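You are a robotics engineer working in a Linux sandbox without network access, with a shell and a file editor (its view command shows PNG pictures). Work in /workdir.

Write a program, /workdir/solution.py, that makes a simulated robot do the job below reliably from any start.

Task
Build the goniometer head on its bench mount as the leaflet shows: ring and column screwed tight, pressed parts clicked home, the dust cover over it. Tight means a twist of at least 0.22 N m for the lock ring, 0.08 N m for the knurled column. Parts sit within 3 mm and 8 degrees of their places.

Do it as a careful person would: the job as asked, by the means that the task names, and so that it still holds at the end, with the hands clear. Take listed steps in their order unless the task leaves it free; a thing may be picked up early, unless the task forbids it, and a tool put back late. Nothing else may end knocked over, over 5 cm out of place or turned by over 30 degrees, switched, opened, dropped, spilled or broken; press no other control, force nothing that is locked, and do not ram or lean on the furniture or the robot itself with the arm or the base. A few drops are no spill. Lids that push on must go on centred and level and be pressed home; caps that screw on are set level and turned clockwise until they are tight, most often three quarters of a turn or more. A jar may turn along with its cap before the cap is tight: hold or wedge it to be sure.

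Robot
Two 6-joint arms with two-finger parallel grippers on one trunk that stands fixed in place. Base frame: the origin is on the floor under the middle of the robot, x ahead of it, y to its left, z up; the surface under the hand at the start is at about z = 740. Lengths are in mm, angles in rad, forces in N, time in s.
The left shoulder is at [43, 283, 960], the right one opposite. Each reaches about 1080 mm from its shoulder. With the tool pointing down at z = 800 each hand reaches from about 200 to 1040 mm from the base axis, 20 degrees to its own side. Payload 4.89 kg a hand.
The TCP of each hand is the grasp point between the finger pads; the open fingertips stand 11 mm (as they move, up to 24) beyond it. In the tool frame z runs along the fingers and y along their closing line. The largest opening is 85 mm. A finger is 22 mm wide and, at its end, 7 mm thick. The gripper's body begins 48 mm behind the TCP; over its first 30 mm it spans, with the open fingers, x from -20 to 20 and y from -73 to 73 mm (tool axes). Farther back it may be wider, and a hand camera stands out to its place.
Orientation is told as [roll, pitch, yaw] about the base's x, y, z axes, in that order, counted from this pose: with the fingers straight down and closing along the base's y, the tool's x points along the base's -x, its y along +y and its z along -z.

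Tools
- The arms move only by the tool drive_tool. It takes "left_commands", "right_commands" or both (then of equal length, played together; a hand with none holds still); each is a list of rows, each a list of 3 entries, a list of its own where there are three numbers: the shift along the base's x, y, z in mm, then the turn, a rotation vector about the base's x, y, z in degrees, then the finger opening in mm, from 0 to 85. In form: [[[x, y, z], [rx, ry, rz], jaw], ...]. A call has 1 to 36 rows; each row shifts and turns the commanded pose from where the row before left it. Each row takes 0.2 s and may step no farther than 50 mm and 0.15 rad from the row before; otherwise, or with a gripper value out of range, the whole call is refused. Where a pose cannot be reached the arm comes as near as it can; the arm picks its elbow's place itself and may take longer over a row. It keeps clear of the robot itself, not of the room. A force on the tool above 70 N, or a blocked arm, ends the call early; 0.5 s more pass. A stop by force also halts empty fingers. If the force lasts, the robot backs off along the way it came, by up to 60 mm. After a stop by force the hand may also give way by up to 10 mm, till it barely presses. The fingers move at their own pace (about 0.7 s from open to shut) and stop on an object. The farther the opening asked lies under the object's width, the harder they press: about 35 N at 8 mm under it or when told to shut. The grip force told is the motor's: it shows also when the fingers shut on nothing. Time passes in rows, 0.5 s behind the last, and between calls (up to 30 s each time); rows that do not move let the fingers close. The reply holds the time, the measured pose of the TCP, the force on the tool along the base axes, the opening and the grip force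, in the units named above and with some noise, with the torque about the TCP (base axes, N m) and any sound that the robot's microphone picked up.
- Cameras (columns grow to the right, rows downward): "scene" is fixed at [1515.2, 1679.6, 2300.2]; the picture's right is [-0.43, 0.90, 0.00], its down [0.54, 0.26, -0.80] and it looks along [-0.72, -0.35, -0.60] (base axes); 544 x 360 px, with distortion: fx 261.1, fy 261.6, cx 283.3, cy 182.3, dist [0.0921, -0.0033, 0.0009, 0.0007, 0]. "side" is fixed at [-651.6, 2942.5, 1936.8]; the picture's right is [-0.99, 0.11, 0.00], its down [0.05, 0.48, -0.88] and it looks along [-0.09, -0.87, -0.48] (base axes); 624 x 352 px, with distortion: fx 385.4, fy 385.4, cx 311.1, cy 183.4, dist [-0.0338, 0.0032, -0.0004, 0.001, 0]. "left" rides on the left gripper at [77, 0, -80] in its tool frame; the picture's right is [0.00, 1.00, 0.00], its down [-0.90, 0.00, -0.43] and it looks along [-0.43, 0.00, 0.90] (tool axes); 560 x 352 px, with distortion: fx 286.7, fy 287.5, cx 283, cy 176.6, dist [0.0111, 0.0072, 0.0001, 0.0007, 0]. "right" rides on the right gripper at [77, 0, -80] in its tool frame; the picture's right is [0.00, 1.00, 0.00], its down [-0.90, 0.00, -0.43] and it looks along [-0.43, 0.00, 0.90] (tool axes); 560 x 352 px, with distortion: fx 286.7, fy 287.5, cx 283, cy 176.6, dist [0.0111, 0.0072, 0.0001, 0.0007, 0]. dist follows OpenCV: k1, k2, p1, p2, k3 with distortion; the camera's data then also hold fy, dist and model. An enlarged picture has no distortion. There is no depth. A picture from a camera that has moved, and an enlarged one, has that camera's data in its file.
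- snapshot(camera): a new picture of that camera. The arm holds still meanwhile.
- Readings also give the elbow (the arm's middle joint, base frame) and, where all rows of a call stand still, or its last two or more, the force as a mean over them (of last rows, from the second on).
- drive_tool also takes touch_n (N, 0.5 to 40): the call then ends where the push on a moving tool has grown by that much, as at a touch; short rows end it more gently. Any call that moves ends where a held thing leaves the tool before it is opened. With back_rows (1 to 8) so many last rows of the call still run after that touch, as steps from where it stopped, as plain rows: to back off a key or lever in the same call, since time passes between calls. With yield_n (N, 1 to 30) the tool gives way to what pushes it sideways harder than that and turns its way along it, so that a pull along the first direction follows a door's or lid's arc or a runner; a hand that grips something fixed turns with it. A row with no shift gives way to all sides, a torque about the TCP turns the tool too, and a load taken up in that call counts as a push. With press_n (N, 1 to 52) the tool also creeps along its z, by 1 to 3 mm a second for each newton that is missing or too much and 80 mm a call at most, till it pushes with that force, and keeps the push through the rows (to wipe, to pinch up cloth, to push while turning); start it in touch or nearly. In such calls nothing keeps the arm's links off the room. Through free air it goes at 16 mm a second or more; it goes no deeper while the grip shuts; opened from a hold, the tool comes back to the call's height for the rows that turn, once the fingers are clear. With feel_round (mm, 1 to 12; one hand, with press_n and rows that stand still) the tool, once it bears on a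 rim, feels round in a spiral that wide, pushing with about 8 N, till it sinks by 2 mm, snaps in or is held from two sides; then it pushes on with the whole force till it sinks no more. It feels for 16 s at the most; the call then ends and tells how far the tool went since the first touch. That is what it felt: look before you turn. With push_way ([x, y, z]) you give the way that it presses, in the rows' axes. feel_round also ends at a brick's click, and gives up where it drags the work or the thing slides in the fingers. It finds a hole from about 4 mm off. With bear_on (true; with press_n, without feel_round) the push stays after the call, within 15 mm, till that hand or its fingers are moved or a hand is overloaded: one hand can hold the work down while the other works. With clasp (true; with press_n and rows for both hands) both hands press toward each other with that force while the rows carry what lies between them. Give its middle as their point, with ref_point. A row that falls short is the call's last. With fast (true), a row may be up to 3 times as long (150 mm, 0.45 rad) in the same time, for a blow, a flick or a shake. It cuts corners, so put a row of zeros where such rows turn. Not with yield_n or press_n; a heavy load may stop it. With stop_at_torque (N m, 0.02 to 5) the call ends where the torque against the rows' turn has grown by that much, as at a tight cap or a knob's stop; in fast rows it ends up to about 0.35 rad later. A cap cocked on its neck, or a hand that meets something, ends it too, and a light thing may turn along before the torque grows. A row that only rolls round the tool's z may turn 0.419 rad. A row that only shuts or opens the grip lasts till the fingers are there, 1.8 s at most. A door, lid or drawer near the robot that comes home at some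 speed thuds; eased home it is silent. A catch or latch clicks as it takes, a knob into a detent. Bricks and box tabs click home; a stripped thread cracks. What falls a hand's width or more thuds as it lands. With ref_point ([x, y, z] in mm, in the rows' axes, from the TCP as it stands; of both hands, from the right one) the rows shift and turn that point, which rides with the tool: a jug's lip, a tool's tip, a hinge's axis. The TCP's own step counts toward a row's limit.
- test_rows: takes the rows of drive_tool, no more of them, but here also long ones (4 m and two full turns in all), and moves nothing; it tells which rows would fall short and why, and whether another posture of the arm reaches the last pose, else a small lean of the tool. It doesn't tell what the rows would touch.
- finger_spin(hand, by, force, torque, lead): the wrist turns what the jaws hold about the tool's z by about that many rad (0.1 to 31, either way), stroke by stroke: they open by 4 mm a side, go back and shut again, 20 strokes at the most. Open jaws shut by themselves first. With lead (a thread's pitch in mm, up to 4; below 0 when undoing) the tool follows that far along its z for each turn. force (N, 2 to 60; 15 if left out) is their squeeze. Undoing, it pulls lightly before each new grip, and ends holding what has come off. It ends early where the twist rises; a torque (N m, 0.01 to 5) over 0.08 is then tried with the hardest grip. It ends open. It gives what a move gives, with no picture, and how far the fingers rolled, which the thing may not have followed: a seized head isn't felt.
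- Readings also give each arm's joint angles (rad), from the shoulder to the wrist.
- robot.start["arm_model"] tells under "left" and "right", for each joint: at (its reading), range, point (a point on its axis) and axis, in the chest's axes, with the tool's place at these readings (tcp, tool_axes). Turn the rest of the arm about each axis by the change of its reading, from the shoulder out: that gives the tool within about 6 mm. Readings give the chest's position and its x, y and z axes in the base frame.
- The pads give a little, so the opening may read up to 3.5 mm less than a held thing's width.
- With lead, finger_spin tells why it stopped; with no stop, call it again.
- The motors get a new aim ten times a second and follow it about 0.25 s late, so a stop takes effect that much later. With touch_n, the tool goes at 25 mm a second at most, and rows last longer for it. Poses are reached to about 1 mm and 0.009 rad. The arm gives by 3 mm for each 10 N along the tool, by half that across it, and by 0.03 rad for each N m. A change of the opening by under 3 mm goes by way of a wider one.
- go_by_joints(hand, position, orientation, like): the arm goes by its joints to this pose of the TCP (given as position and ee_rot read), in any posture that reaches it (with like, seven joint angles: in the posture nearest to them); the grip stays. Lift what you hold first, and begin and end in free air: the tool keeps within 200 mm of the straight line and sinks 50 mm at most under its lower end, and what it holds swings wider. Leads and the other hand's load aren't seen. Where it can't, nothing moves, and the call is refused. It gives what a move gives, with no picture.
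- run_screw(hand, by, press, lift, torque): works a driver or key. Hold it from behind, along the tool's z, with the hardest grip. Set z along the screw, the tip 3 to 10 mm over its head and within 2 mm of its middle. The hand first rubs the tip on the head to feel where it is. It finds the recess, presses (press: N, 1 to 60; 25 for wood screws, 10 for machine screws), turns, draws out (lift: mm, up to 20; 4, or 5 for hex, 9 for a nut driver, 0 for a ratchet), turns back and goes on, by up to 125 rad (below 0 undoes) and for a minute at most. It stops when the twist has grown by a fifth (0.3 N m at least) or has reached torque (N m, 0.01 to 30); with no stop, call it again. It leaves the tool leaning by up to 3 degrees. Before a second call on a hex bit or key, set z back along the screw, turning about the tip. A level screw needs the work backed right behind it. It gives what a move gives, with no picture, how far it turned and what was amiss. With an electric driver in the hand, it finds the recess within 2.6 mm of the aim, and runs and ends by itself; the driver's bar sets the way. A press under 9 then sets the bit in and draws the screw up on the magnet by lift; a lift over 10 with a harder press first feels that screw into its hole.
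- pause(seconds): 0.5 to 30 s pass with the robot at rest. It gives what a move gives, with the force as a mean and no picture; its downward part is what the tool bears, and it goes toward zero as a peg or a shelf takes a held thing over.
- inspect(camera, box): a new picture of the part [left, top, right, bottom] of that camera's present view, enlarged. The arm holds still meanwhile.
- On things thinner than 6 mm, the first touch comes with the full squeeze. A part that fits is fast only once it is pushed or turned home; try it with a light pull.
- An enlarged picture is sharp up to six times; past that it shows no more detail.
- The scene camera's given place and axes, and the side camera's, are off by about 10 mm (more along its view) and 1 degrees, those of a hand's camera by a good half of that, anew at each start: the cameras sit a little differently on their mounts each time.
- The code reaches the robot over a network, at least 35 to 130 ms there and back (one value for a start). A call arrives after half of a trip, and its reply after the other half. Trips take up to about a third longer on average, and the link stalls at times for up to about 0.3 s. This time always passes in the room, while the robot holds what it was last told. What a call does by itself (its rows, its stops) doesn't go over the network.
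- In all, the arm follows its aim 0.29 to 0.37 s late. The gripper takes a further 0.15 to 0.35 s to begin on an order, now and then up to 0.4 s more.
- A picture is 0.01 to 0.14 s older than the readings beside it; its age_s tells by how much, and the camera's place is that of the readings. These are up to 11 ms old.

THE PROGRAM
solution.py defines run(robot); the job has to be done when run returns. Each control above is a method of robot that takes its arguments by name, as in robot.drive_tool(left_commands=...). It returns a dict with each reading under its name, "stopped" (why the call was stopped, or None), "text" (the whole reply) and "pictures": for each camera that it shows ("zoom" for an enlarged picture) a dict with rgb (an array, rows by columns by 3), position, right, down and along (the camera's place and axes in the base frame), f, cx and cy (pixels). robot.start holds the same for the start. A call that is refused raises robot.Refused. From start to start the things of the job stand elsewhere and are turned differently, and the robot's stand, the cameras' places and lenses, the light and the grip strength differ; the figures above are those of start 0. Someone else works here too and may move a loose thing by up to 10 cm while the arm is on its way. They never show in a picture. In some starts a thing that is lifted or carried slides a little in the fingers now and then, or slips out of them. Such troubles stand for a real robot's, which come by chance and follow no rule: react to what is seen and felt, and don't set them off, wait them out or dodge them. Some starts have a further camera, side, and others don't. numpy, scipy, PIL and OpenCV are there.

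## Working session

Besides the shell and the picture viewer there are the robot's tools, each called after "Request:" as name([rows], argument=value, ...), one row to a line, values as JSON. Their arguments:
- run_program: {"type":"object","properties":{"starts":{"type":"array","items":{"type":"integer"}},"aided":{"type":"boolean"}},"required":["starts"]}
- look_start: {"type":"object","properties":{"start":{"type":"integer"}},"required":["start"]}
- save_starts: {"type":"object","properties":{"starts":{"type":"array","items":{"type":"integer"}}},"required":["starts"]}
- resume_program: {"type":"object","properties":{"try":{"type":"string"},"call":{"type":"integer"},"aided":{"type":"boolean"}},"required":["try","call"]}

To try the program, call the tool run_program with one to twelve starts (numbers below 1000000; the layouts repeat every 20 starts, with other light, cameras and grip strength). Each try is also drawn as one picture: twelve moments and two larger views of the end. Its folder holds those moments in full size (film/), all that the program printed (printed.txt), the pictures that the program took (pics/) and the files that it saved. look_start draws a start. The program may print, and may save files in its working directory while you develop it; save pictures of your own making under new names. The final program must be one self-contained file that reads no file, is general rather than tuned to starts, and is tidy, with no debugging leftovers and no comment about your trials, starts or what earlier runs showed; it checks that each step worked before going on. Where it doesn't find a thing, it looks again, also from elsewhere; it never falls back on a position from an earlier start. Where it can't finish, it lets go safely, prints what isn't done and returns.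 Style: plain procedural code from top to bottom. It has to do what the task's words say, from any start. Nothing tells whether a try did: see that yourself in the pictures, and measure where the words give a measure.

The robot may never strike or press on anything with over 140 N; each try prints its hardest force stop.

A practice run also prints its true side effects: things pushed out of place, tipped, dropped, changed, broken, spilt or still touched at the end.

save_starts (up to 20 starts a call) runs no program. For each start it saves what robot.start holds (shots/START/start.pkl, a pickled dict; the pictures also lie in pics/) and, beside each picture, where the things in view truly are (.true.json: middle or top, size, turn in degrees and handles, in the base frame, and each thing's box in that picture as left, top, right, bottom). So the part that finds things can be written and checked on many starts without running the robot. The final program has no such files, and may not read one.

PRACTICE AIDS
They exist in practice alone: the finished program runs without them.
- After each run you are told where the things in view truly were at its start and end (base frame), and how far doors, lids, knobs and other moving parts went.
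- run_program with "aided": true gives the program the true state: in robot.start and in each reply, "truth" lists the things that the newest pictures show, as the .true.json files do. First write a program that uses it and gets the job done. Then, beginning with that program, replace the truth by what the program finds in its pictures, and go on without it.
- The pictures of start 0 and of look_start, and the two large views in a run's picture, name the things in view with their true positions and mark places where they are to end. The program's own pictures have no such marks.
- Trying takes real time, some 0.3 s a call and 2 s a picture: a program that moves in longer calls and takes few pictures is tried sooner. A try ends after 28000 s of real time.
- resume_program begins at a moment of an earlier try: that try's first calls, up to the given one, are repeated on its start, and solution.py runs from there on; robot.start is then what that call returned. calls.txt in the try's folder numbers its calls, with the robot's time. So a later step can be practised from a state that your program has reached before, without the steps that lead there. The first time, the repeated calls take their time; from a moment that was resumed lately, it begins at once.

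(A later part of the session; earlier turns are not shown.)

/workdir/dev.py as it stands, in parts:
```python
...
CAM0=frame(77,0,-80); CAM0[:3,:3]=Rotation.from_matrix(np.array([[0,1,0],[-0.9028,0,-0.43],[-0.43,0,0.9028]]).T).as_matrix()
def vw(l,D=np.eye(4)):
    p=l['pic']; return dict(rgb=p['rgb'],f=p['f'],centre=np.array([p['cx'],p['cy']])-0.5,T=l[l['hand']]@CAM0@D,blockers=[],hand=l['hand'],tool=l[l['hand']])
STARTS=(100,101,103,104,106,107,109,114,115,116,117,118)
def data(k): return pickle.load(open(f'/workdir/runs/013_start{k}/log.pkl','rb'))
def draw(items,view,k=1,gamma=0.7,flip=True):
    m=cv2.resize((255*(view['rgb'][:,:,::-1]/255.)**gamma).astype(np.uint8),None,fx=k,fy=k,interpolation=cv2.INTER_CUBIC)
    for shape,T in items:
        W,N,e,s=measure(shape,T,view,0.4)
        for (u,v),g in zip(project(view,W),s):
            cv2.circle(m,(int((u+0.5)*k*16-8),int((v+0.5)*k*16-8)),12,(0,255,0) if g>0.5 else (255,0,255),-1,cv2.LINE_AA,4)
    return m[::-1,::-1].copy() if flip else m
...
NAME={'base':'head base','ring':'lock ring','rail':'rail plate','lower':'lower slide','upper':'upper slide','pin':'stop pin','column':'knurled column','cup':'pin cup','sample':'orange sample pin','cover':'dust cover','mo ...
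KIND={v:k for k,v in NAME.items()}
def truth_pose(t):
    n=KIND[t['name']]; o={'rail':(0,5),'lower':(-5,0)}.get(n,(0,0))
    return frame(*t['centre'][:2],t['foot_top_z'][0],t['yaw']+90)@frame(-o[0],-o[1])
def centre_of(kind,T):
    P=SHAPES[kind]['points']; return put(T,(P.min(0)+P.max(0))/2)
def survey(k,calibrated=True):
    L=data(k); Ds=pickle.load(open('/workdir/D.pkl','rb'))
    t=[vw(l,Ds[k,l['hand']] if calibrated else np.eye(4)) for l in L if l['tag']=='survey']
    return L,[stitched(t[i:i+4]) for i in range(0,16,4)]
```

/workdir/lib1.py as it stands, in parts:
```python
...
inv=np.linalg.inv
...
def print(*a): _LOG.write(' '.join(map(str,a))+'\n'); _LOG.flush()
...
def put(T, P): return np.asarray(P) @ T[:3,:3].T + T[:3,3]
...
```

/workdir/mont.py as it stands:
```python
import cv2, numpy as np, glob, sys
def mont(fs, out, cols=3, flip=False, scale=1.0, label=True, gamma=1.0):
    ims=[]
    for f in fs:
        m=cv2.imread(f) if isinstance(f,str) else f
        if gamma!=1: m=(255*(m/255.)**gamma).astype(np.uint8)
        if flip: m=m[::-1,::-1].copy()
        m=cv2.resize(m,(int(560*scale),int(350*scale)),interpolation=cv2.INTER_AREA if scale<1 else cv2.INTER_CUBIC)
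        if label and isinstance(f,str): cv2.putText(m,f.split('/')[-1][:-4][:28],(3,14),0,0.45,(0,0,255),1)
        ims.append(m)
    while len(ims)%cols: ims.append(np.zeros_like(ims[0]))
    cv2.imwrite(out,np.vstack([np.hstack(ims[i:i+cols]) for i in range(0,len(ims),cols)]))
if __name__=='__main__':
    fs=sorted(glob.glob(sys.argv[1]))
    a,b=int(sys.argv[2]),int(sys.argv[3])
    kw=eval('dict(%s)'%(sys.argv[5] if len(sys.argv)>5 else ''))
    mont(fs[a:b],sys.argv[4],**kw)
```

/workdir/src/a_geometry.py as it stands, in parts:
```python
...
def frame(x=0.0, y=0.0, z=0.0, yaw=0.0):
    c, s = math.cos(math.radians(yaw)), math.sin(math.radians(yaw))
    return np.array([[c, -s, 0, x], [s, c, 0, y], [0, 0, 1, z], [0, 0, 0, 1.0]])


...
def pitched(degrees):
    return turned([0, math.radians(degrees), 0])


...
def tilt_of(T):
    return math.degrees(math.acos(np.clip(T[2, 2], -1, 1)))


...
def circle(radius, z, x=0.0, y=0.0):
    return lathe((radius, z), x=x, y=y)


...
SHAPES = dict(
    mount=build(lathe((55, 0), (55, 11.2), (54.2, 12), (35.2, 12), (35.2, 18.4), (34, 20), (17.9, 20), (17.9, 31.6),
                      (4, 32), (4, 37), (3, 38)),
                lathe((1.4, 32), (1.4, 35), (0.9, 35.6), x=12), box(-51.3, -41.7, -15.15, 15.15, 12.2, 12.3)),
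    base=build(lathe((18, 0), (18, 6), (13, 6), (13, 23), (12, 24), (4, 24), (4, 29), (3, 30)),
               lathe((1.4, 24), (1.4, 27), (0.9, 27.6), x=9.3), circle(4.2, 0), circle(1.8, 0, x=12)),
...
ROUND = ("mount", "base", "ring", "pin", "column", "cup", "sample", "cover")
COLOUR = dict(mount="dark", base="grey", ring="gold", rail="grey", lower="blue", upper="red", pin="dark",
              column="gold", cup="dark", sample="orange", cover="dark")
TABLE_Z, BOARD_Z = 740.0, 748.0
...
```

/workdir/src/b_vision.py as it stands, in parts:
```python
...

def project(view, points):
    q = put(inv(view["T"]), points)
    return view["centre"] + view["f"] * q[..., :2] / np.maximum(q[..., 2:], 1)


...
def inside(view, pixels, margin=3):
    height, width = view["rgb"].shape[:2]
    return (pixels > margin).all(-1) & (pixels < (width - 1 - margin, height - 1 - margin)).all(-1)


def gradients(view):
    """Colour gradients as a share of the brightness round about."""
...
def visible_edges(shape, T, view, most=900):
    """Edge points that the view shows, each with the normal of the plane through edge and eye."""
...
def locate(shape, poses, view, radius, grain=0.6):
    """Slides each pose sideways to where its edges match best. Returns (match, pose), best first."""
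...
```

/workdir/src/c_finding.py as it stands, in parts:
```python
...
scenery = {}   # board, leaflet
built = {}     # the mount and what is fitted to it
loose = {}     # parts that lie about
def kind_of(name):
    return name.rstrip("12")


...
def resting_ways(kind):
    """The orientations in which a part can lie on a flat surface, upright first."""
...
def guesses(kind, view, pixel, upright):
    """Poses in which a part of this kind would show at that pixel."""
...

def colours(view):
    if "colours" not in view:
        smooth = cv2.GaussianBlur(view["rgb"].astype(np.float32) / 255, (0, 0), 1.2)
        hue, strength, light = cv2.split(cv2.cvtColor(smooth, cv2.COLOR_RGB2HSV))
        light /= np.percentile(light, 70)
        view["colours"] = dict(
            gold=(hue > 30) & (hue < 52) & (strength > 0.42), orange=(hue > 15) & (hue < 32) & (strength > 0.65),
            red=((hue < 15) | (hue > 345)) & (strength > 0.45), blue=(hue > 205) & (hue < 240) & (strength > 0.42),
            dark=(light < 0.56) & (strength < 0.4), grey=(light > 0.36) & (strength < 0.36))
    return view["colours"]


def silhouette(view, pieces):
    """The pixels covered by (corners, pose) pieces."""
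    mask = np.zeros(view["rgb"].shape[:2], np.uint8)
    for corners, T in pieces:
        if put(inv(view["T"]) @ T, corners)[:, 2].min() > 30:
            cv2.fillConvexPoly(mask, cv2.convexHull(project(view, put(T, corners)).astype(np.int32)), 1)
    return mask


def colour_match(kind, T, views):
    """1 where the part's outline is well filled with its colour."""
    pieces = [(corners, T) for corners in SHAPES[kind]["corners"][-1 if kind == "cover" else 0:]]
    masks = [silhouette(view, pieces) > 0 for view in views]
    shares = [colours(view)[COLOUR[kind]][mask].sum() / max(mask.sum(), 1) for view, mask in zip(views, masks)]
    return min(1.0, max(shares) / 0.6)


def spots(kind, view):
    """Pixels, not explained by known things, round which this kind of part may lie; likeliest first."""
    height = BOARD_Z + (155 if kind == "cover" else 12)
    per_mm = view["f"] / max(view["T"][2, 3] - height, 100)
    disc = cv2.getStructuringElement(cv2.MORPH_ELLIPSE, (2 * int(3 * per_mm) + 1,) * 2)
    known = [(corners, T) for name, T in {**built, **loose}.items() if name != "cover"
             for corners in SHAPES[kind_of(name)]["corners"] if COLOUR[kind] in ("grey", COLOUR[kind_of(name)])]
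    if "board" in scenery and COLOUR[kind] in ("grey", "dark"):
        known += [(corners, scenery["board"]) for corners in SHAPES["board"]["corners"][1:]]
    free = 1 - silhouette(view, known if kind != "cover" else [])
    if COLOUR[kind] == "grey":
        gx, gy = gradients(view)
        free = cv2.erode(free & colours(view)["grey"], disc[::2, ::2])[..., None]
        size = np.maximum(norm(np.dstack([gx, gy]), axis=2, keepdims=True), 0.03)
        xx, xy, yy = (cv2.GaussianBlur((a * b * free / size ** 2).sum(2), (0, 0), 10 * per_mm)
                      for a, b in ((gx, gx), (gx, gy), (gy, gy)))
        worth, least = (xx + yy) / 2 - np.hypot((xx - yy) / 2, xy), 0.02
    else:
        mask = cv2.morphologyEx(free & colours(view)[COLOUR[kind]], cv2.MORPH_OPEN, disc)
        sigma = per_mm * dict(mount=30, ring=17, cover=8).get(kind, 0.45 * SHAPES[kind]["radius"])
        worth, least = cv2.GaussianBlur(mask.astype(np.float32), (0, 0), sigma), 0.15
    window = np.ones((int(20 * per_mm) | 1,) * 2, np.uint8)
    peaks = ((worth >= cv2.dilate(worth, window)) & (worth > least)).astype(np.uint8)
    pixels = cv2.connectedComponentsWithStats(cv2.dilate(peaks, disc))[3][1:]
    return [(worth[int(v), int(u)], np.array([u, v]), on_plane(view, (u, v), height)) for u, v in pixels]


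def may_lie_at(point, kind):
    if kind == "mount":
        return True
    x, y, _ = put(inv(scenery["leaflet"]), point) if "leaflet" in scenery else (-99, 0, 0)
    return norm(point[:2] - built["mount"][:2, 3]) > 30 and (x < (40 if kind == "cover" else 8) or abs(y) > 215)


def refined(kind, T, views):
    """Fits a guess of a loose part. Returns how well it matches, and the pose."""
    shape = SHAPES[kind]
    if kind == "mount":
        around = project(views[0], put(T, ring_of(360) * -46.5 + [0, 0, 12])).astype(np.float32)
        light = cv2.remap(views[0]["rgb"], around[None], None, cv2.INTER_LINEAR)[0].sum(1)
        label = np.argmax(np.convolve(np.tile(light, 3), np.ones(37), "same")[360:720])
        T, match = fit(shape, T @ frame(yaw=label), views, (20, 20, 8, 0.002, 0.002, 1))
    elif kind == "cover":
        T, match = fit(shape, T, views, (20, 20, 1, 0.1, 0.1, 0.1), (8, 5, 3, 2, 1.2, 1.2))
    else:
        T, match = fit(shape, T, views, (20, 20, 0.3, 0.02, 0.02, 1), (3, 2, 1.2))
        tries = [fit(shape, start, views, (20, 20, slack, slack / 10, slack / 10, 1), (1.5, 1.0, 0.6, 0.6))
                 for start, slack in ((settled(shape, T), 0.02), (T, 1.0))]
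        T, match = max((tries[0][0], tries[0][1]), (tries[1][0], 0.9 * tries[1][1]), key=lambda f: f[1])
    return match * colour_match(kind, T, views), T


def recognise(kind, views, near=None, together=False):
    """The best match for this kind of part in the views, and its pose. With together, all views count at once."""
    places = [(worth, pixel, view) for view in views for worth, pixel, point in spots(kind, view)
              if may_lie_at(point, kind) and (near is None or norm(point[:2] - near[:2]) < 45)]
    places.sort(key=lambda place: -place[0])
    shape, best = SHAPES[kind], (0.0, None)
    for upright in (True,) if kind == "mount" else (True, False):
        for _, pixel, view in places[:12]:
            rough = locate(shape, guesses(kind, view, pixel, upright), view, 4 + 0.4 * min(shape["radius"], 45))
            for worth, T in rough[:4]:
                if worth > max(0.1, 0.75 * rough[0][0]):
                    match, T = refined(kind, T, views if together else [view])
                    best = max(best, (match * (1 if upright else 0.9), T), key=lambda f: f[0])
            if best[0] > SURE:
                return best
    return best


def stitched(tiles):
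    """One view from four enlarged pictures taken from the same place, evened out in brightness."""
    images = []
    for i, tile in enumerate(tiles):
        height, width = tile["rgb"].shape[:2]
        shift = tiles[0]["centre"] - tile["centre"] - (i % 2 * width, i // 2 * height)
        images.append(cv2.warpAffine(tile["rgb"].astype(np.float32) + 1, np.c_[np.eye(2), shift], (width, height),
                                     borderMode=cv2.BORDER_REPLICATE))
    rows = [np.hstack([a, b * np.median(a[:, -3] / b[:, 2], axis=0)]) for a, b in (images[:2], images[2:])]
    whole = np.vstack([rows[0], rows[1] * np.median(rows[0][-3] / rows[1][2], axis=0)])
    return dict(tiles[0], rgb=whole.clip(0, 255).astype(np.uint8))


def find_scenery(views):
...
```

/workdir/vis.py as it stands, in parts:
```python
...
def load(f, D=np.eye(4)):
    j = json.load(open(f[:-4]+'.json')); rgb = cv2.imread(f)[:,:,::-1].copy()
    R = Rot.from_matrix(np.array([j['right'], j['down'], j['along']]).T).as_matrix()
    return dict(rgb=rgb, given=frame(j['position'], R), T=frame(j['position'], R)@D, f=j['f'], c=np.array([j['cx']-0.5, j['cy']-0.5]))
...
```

```bash
cd /workdir && python3 - <<'E'
s=open('src/c_finding.py').read()
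a=s.index('def colour_match'); b=s.index('def spots')
s=s[:a]+'''def likeness(kind, T, view):
    """How well a part explains its patch of the picture: its colour inside and not around, and all edges there."""
    shape = SHAPES[kind]
    per_mm = view["f"] / max(put(inv(view["T"]) @ T, shape["middle"])[2], 60)
    body = silhouette(view, [(corners, T) for corners in shape["corners"][-1 if kind == "cover" else 0:]])
    if body.sum() < 20:
        return 0.0
    x, y, width, height = cv2.boundingRect(body)
    edge = int(6 * per_mm)
    patch = np.s_[max(y - edge, 0):y + height + edge, max(x - edge, 0):x + width + edge]
    gap = cv2.distanceTransform(1 - body[patch], cv2.DIST_L2, 3) / per_mm
    paint = colours(view)[COLOUR[kind]][patch]
    worth = min(1.0, paint[gap == 0].mean() / 0.6)
    if COLOUR[kind] != "grey":
        worth *= np.clip(1.2 - 1.3 * paint[(gap > 2) & (gap < 5)].sum() / max(((gap > 2) & (gap < 5)).sum(), 1), 0.1, 1)
    drawn = np.ones_like(body)
    pixels = project(view, visible_edges(shape, T, view, 9999)[0])
    drawn[tuple(np.round(pixels[inside(view, pixels)]).astype(int).T[::-1])] = 0
    near = cv2.distanceTransform(drawn[patch], cv2.DIST_L2, 3) < 1 + 0.7 * shape["step"] * per_mm
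    strong = (norm(np.dstack([g[patch] for g in gradients(view)]), axis=2) - 0.03).clip(0, 0.08) * (gap < 3)
    return worth * (strong * near).sum() / max(strong.sum(), 1e-6)


'''+s[b:]
s=s.replace('''    return match * colour_match(kind, T, views), T''','''    return math.sqrt(match) * np.mean([likeness(kind, T, view) for view in views]), T''')
a=s.index('def recognise'); b=s.index('def stitched')
s=s[:a]+'''def sightings(kind, views, upright, near=None, together=False):
    """What looks like this kind of part, as (match, kind, pose). With together, all views count at once."""
    places = [(worth, pixel, view) for view in views[:1 if together else None] for worth, pixel, point in spots(kind, view)
              if may_lie_at(point, kind) and (near is None or norm(point[:2] - near[:2]) < 45)]
    shape, found = SHAPES[kind], []
    for _, pixel, view in sorted(places, key=lambda place: -place[0])[:12]:
        rough = locate(shape, guesses(kind, view, pixel, upright), view, 4 + 0.4 * min(shape["radius"], 45))
        for worth, T in rough[:4]:
            if worth > max(0.1, 0.75 * rough[0][0]):
                match, T = refined(kind, T, views if together else [view])
                found.append((match, kind, T))
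    return found


'''+s[b:]
open('src/c_finding.py','w').write(s)
E
cat > f2.py <<'E'
from dev import *
import json
ks=[int(a) for a in sys.argv[1:]] or STARTS
for k in ks:
    scenery.clear(); built.clear(); loose.clear()
    L,vs=survey(k); tr={t['name']:t for t in L[-1]['truth']}; built['mount']=truth_pose(tr['bench mount']); find_scenery(vs)
    o=[]; TR=L[-1]['truth']
    for kinds in (("cover",),("sample",),("lower",),("upper",),("ring","column"),("pin","cup"),("base","rail")):
        for kind in kinds:
            t1=time.time(); f=sightings(kind,vs,True)
            if kind in('pin','cup','column','sample','ring','base'): f+=sightings(kind,vs,False)
            ts=[t for t in TR if t['name']==NAME[kind]]
            d=lambda T,t:norm(centre_of(kind,T)[:2]-t['centre'][:2])
            good=[max([(q,d(T,t),tilt_of(T)-t['tilt']) for q,_,T in f if d(T,t)<15],default=(0,0,0)) for t in ts]
            bad=max([(q,*T[:2,3]) for q,_,T in f if all(d(T,t)>=15 for t in ts)],default=None)
            who=bad and [KIND.get(t['name'],'') for t in TR if norm(np.array(t['centre'][:2])-bad[1:])<30]
            o.append('%s %s%s'%(kind[:3],' '.join('%.2f'%g[0]+('/%.0f/%.0f'%g[1:] if g[1]>3 or abs(g[2])>12 else '') for g in good),' X%.2f(%s)'%(bad[0],who[0][:3] if who else '%d,%d'%bad[1:]) if bad and bad[0]>0.25 else '')+(' %.0fs'%(time.time()-t1) if time.time()-t1>9 else ''))
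            keep=[[max([(q,i) for i,(q,_,T) in enumerate(f) if d(T,t)<15],default=None) for t in ts]]
            for i,g in enumerate(keep[0]):
                if g: o.append((kind+('' if kind!='pin' else str(i+1)),f[g[1]][2]))
        for x in o:
            if not isinstance(x,str): loose[x[0]]=x[1]
    print(k,' | '.join(x for x in o if isinstance(x,str)),flush=True)
E
export OMP_NUM_THREADS=1 OPENBLAS_NUM_THREADS=1; (timeout 500 python3 f2.py 100 101 103 104 106 107 > o1.txt 2>&1 &  timeout 500 python3 f2.py 109 114 115 116 117 118 > o2.txt 2>&1; wait); cat o1.txt o2.txt
```

```text
100 cov 0.00 | sam 0.27/3/175 | low 0.59 | upp 0.65 | rin 0.52 | col 0.50 | pin 0.00 0.00 X0.29(920,347) 10s | cup 0.18 X0.34(897,345) | bas 0.42 X0.35(570,-332) 13s | rai 0.55 X0.47(892,166)
101 cov 0.52 | sam 0.34 | low 0.53 | upp 0.65 | rin 0.47 X0.51(299,105) | col 0.50 | pin 0.00 0.64/3/180 X0.29(915,-406) | cup 0.37 X0.38(894,-412) | bas 0.45 X0.36(cov) | rai 0.47/2/16 X0.40(784,200)
103 cov 0.68 | sam 0.34 | low 0.62 | upp 0.62 | rin 0.53 X0.48(298,-39) | col 0.45 | pin 0.52/13/90 0.09/5/80 X0.26(pin) | cup 0.23/0/-14 X0.49(pin) | bas 0.43 X0.42(471,329) 13s | rai 0.60 X0.43(477,312) 11s
104 cov 0.74 | sam 0.29 | low 0.59 | upp 0.56 | rin 0.56 | col 0.47 | pin 0.29/3/177 0.00 10s | cup 0.44 X0.29(pin) | bas 0.39 X0.39(473,282) 18s | rai 0.56 X0.49(476,292) 10s
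106 cov 0.00 | sam 0.29/5/166 | low 0.63 | upp 0.62 | rin 0.57 | col 0.54 | pin 0.00 0.16/7/-11 9s | cup 0.38 | bas 0.48 X0.38(766,183) 17s | rai 0.57 X0.40(787,-51) 12s
107 cov 0.72 | sam 0.30 | low 0.42 | upp 0.58 | rin 0.48 | col 0.52 | pin 0.00 0.36/4/62 X0.30(671,380) 10s | cup 0.40 X0.48(899,390) | bas 0.40 X0.34(771,155) 11s | rai 0.43 X0.40(789,157)
109 cov 0.00 | sam 0.33 | low 0.60 | upp 0.66 | rin 0.46 | col 0.44 | pin 0.60/1/180 0.48/4/-21 11s | cup 0.33 X0.37(pin) | bas 0.45 X0.32(795,-283) 11s | rai 0.47/6/0 X0.42(857,-159)
114 cov 0.00 | sam 0.30 | low 0.57 | upp 0.71 | rin 0.50 | col 0.37 | pin 0.39/1/180 0.44/3/177 | cup 0.47 X0.35(pin) | bas 0.38 X0.43(800,-246) 13s | rai 0.53 X0.34(527,-374)
115 cov 0.62 | sam 0.31 | low 0.55 | upp 0.56 | rin 0.60 | col 0.44 | pin 0.57/2/180 0.00 | cup 0.49 X0.37(pin) | bas 0.38 X0.37(757,-161) 14s | rai 0.58 X0.38(774,-162)
116 cov 0.00 X0.35(809,-341) | sam 0.33/4/169 | low 0.49 | upp 0.50 | rin 0.51 | col 0.50 | pin 0.28 0.27/2/-15 X0.35(899,-420) 10s | cup 0.15/3/90 X0.32(pin) | bas 0.46 X0.36(767,202) 12s | rai 0.48/5/5 X0.38(789,126) 11s
117 cov 0.62 | sam 0.45/7/118 | low 0.56 | upp 0.63/4/2 | rin 0.48 | col 0.39 | pin 0.53/4/177 0.00 X0.30(895,-428) | cup 0.39 X0.47(900,-406) | bas 0.46 X0.50(815,-262) 11s | rai 0.55 X0.37(592,164)
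118 cov 0.62 | sam 0.31/2/171 | low 0.54 | upp 0.44/1/15 | rin 0.47 | col 0.53 | pin 0.48/2/178 0.00 X0.38(898,374) 10s | cup 0.47 X0.45(908,378) | bas 0.40 X0.33(576,-286) 16s | rai 0.64 X0.46(546,-265)
```

```bash
cd /workdir && cat > f4.py <<'E'
from dev import *
k=int(sys.argv[1]); L,vs=survey(k); tr={t['name']:t for t in L[-1]['truth']}; built['mount']=truth_pose(tr['bench mount']); find_scenery(vs)
ims=[]
for v in vs:
    m=v['rgb'][:,:,::-1].copy(); m[colours(v)['dark']]//=2; m[colours(v)['dark'],2]+=100
    for kind,c in (('pin',(0,255,255)),('rail',(255,0,0))):
        for w,px,p in spots(kind,v):
            if may_lie_at(p,kind): cv2.circle(m,px.astype(int),14,c,2); cv2.putText(m,'%.2f'%w,px.astype(int)+[14,0 if kind=='pin' else 20],0,0.7,c,2)
    ims.append(cv2.resize(m,None,fx=0.75,fy=0.75,interpolation=cv2.INTER_AREA))
cv2.imwrite('v/a.png',np.vstack([np.hstack(ims[:2]),np.hstack(ims[2:])]))
E
python3 f4.py 106
```

```text
(no output)
```

View /workdir/v/a.png

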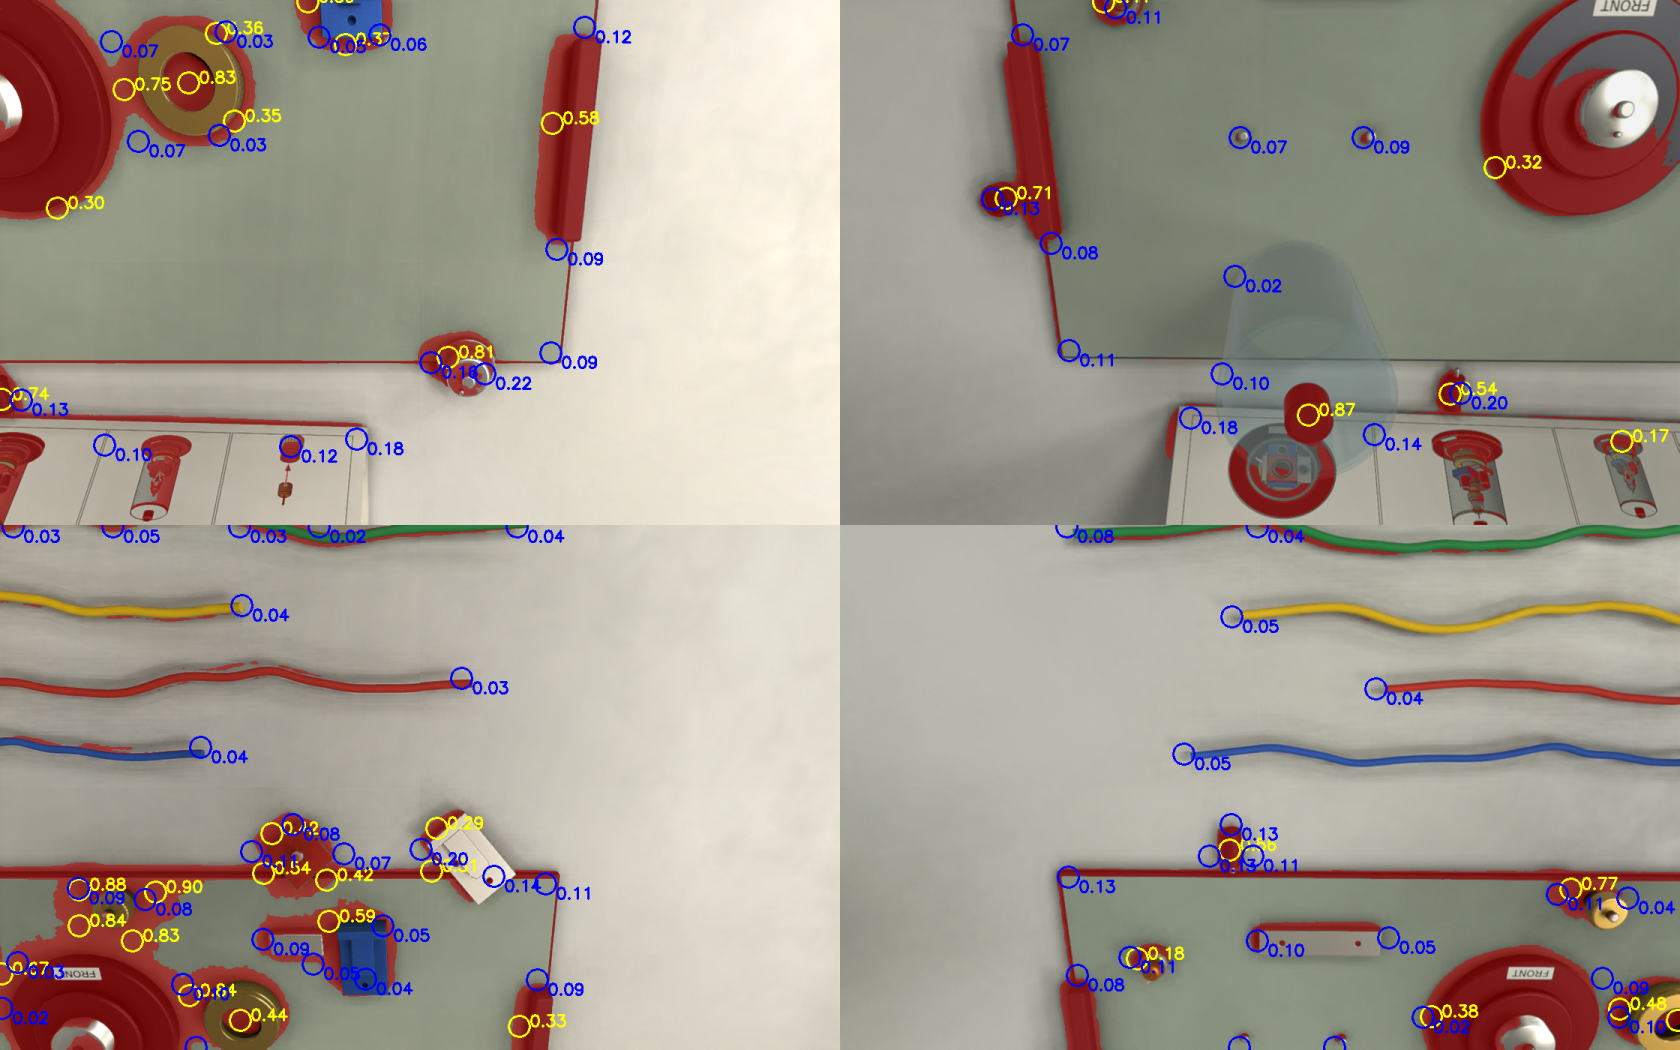

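```bash
cd /workdir && cat >> src/a_geometry.py <<'E'

CAMERA = frame(77, 0, -80) @ pitched(-25.47) @ frame(yaw=90)


def fingertip(opening):
    """How far the fingertips stand beyond the TCP."""
    return np.interp(opening, (0, 12, 20, 30, 40, 50, 60, 85), (23.9, 24.3, 24.1, 23.5, 22.3, 20.7, 18.8, 10.8))


def hand_boxes(opening):
    """The hand in the tool frame as rows of x0, x1, y0, y1, z0, z1."""
    y, z = opening / 2, fingertip(opening)
    return np.array([
        (-11, 11, y, y + 7.5, z - 40, z), (-11, 11, -y - 7.5, -y, z - 40, z),
        (-11, 11, y, y + 14, z - 40, z - 6), (-11, 11, -y - 14, -y, z - 40, z - 6),
        (-14, 14, -y - 32, y + 32, -90, z - 40), (-20, 20, -y / 2 - 51, y / 2 + 51, -90, z - 54),
        (-20, 20, -y / 4 - 64, y / 4 + 64, -100, z - 68), (-55, 98, -20, 20, -130, -82), (-40, 40, -40, 40, -280, -100)])
E
python3 - <<'E'
s=open('/workdir/src/c_finding.py').read()
a=s.index('def colours'); b=s.index('def silhouette')
s=s[:a]+'''def colours(view):
    if "colours" not in view:
        smooth = cv2.GaussianBlur(view["rgb"].astype(np.float32) / 255, (0, 0), 1.2)
        hue, strength, light = cv2.split(cv2.cvtColor(smooth, cv2.COLOR_RGB2HSV))
        window = np.ones((int(42 * view["f"] / max(view["T"][2, 3] - BOARD_Z, 120)) | 1,) * 2, np.uint8)
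        shade = light / (cv2.morphologyEx(cv2.blur(light, (7, 7)), cv2.MORPH_CLOSE, window) + 1e-3)
        view["colours"] = dict(
            gold=(hue > 30) & (hue < 52) & (strength > 0.42), orange=(hue > 15) & (hue < 32) & (strength > 0.65),
            red=((hue < 15) | (hue > 345)) & (strength > 0.45), blue=(hue > 205) & (hue < 240) & (strength > 0.42),
            dark=(shade < 0.58) & (strength < 0.4), black=(light < 0.55 * np.median(light)) & (strength < 0.4),
            grey=(shade > 0.4) & (strength < 0.36), bright=(strength > 0.42) & (light > 0.15))
    return view["colours"]


'''+s[b:]
a=s.index('def spots'); b=s.index('    window = np.ones((int(20 * per_mm)')
s=s[:a]+'''def spots(kind, view):
    """Places, not explained by known things, round which this kind of part may lie: (worth, pixel, point)."""
    height = BOARD_Z + (155 if kind == "cover" else 12)
    per_mm = view["f"] / max(view["T"][2, 3] - height, 100)
    disc = cv2.getStructuringElement(cv2.MORPH_ELLIPSE, (2 * int(3 * per_mm) + 1,) * 2)
    colour, known = COLOUR[kind], list(view["fingers"])
    if kind not in ("mount", "cover"):
        for name, T in {**scenery, **built, **loose}.items():
            if colour in ("grey", "dark") or name == "leaflet":
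                known += [(c, T) for c in SHAPES[kind_of(name)]["corners"][int(name in ("board", "cover")):]]
    taken = silhouette(view, known)
    if colour == "grey":
        rim = silhouette(view, [(SHAPES["board"]["corners"][0], scenery["board"])])
        taken |= colours(view)["bright"] | cv2.morphologyEx(rim, cv2.MORPH_GRADIENT, disc[::2, ::2])
        edges = (norm(np.dstack(gradients(view)), axis=2) - 0.025).clip(0, 0.05) * (1 - cv2.dilate(taken, disc))
        worth = cv2.GaussianBlur(edges * 50, (0, 0), 12 * per_mm)
    else:
        mask = cv2.morphologyEx((1 - taken) & colours(view)[colour], cv2.MORPH_OPEN, disc)
        sigma = per_mm * dict(mount=30, ring=17, cover=8).get(kind, 0.45 * SHAPES[kind]["radius"])
        worth = cv2.GaussianBlur(mask.astype(np.float32), (0, 0), sigma)
'''+s[b:]
s=s.replace('(worth > least)','(worth > 0.15)')
s=s.replace('math.sqrt(match) * np.mean','match * np.mean')
open('/workdir/src/c_finding.py','w').write(s)
s=open('/workdir/src/a_geometry.py').read()
s=s.replace('COLOUR = dict(mount="dark"','COLOUR = dict(mount="black"')
open('/workdir/src/a_geometry.py','w').write(s)
s=open('/workdir/src/b_vision.py').read()
s=s.replace('''def project(view''','''def view_of(picture, tool, offset, opening):
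    """A picture with its camera's pose, and the fingers that may hide things in it."""
    boxes = [np.array(list(itertools.product(*b.reshape(3, 2)))) for b in hand_boxes(opening)[:5]]
    boxes[4][:, 2] = boxes[4][:, 2].clip(-45, None)
    return dict(rgb=picture["rgb"], f=picture["f"], centre=np.array([picture["cx"], picture["cy"]]) - 0.5,
                T=tool @ CAMERA @ offset, fingers=[(b, tool) for b in boxes],
                blockers=[([np.unique(ConvexHull(b).equations, axis=0) for b in boxes], tool)])


def project(view''',1)
open('/workdir/src/b_vision.py','w').write(s)
s=open('/workdir/dev.py').read()
a=s.index('def vw'); b=s.index('STARTS')
s=s[:a]+'''def vw(l,D=np.eye(4)):
    return view_of(l['pic'],l[l['hand']],D,l.get('open',(85,85))[l['hand']=='right'])
'''+s[b:]
open('/workdir/dev.py','w').write(s)
s=open('/workdir/f4.py').read()
s=s.replace("ims=[]\n","""ims=[]
for name in ('cover','sample','lower','upper','ring','column'):
    f=sightings(name,vs,True)
    if f and max(f,key=lambda f:f[0])[0]>0.2: loose[name]=max(f,key=lambda f:f[0])[2]
""")
open('/workdir/f4.py','w').write(s)
E
python3 -c "
from dev import *
print(CAMERA-CAM0)"; python3 f4.py 106
```

```text
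[[-0.  0. -0.  0.]
 [-0. -0. -0.  0.]
 [-0. -0. -0.  0.]
 [ 0.  0.  0.  0.]]
```

View /workdir/v/a.png

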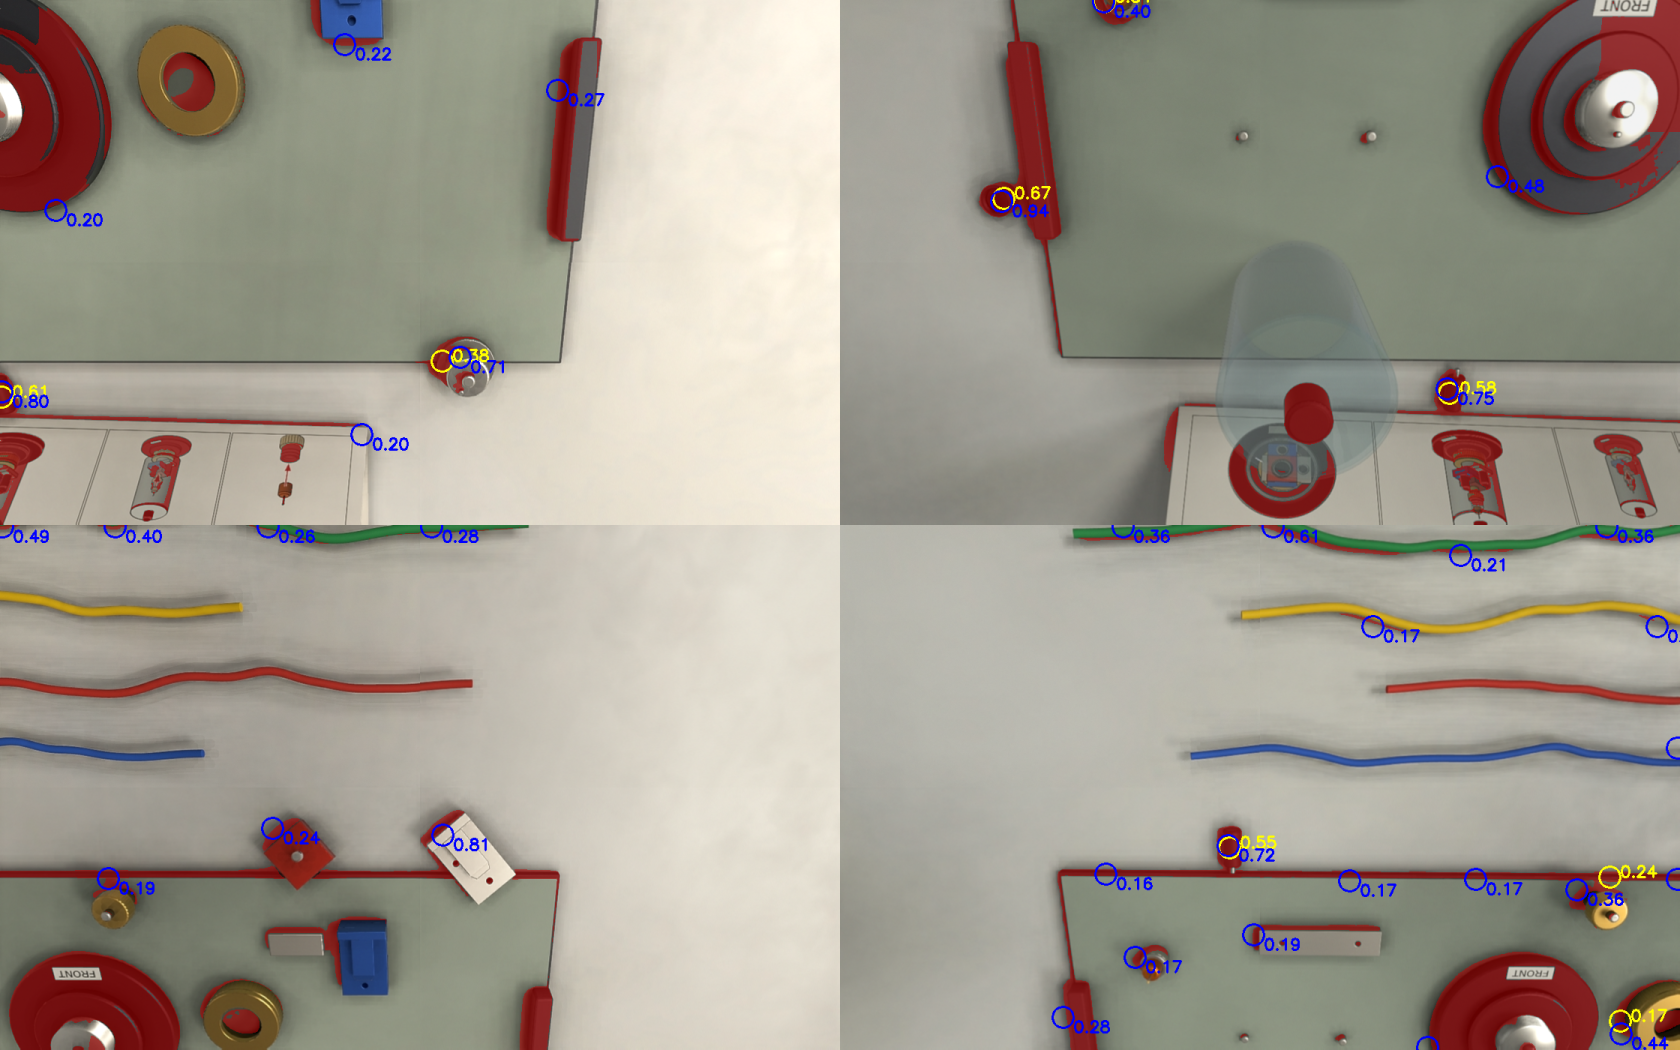

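```bash
cd /workdir && ls src && python3 - <<'E'
s=open('/workdir/src/c_finding.py').read()
s=s.replace('''view, 4 + 0.4 * min(shape["radius"], 45))''','''view, min(0.8 * shape["radius"], 24))''')
s=s.replace('''key=lambda place: -place[0])[:12]:''','''key=lambda place: -place[0])[:6 if COLOUR[kind] == "grey" else 12]:''')
open('/workdir/src/c_finding.py','w').write(s)
E
sed -i 's/bad\[0\]>0.25/bad[0]>0.15/' f2.py
export OMP_NUM_THREADS=1 OPENBLAS_NUM_THREADS=1; (timeout 400 python3 f2.py 100 101 103 104 106 107 > o1.txt 2>&1 &  timeout 400 python3 f2.py 109 114 115 116 117 118 > o2.txt 2>&1; wait); cat o1.txt o2.txt
```

```text
a_geometry.py
b_vision.py
c_finding.py
100 cov 0.00 | sam 0.21/2/180 | low 0.44 | upp 0.54 | rin 0.41 | col 0.43 | pin 0.28/10/117 0.45 X0.25(637,-439) | cup 0.39 X0.38(886,-251) | bas 0.33 X0.24(rai) | rai 0.41 X0.24(871,-221)
101 cov 0.45 | sam 0.24 | low 0.42 | upp 0.51 | rin 0.39 X0.28(318,98) | col 0.46 X0.16(328,112) | pin 0.47 0.55 X0.17(cup) | cup 0.38 X0.28(558,246) | bas 0.37 X0.23(rai) | rai 0.37/2/16 X0.15(bas)
103 cov 0.65 | sam 0.26/3/172 | low 0.50 | upp 0.53 | rin 0.44 X0.42(298,-39) | col 0.38 | pin 0.50/13/90 0.48 X0.15(upp) | cup 0.23 X0.46(pin) 9s | bas 0.34 X0.21(rai) 11s | rai 0.49 X0.20(323,-72)
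104 cov 0.70 | sam 0.22/5/174 | low 0.46 | upp 0.47 | rin 0.48 | col 0.41 | pin 0.32 0.46 | cup 0.37 X0.23(pin) 11s | bas 0.31 X0.19(590,282) 9s | rai 0.44 X0.17(607,270)
106 cov 0.54 | sam 0.22/5/166 | low 0.53 | upp 0.52 | rin 0.48 | col 0.48 | pin 0.20/1/-14 0.31/7/-11 X0.19(cup) | cup 0.34 X0.30(pin) | bas 0.39 X0.22(rai) | rai 0.51/3/5 X0.22(336,-203)
107 cov 0.68 | sam 0.24/5/174 | low 0.34 | upp 0.44 | rin 0.41 | col 0.46 | pin 0.52/2/178 0.43 10s | cup 0.35 X0.25(pin) | bas 0.27 X0.20(rai) | rai 0.43 X0.23(bas)
109 cov 0.00 | sam 0.29 | low 0.42 | upp 0.58 | rin 0.37 | col 0.38 | pin 0.51/1/180 0.40/4/-21 X0.23(860,199) 12s | cup 0.38 X0.33(pin) | bas 0.38 | rai 0.50 X0.69(547,-248)
114 cov 0.00 | sam 0.23/6/171 | low 0.41 | upp 0.65 | rin 0.40 | col 0.26 | pin 0.45 0.46 X0.28(816,81) 9s | cup 0.41 X0.27(pin) | bas 0.34 X0.41(572,81) | rai 0.44 X0.19(812,98)
115 cov 0.54 | sam 0.23 | low 0.41 | upp 0.45 | rin 0.54 | col 0.38 | pin 0.50 0.25/1/179 X0.21(739,-39) 10s | cup 0.40 X0.26(pin) 11s | bas 0.28 X0.24(rai) | rai 0.51 X0.18(327,-175)
116 cov 0.00 | sam 0.25/4/169 | low 0.35 | upp 0.39 | rin 0.41 | col 0.45 | pin 0.19 0.22/2/-16 X0.18(sam) | cup 0.30 X0.27(pin) | bas 0.39 X0.32(rai) | rai 0.48 X0.33(336,-204)
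117 cov 0.56 | sam 0.42/7/118 | low 0.42 | upp 0.48/4/2 | rin 0.37 | col 0.33 | pin 0.42 0.41 | cup 0.36 X0.29(pin) | bas 0.28/4/0 X0.22(rai) | rai 0.44 X0.17(841,-132)
118 cov 0.53 | sam 0.24/2/171 | low 0.45 | upp 0.38/1/15 | rin 0.37 | col 0.45 | pin 0.42 0.55 X0.21(rai) | cup 0.36 X0.44(755,52) | bas 0.32 | rai 0.51 X0.61(547,-214)
```

```bash
cd /workdir && cat > f5.py <<'E'
from dev import *
Ds=pickle.load(open('D.pkl','rb'))
def crop(m,v,T,kind,k):
    c=project(v,centre_of(kind,T)); c=(np.array([559,349])-c)*k; r=SHAPES[kind]['radius']*1.25*v['f']/put(inv(v['T']),T[:3,3])[2]*k
    return cv2.resize(cv2.getRectSubPix(m,(int(2*r),int(2*r)),tuple(map(float,c))),(280,280),interpolation=cv2.INTER_AREA)
rows=[]
for kind,ks in [(a.split(':')[0],[int(x) for x in a.split(':')[1].split(',')]) for a in sys.argv[1:]]:
  for k in ks:
    L=data(k); ls=[l for l in L if l['tag'][0] in 'ABC' and l['tag'][1]['name']==NAME[kind]]; t=ls[0]['tag'][1]; ls=[l for l in ls if l['tag'][1]==t]
    vs=[vw(l,Ds[k,l['hand']]) for l in ls]
    T=truth_pose(t)
    if t['tilt']>60: T=max([fit(SHAPES[kind],T,vs,(5,5,0.3,.01,.01,.2)) for s,T in locate(SHAPES[kind],[frame(*t['centre'][:2],740,y)@resting_ways(kind)[1] for y in range(0,360,10)],vs[0],5)[:4]],key=lambda f:f[1])[0]
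    T,q=fit(SHAPES[kind],T,vs,(5,5,0.3,.01,.01,.1),(1,0.6,0.4,0.4)); print(kind,k,q,centre_of(kind,T)-t['centre'],tilt_of(T))
    vs=(vs+vs[:1])[:3]
    rows.append(np.hstack([crop(draw(it,v,k=3,gamma=0.55),v,T,kind,3) for v in vs for it in ([],[(SHAPES[kind],T)])]))
cv2.imwrite('v/a.png',np.vstack(rows))
E
python3 f5.py pin:101,116 cup:114 ring:104 sample:101
```

```text
pin 101 0.610293160546022 [-0.33  0.2   0.12] 1.2540379052862474
pin 116 0.41135978521006833 [-5.95 -0.27  0.24] 89.50264687200266
cup 114 0.7585922095725852 [0.39 0.32 0.02] 0.6756419963928145
ring 104 0.598927257921179 [ 0.25 -0.05 -0.11] 0.6552019243775846
sample 101 0.5940026641754229 [ 0.03  0.13 -0.64] 0.37471405523126433
```

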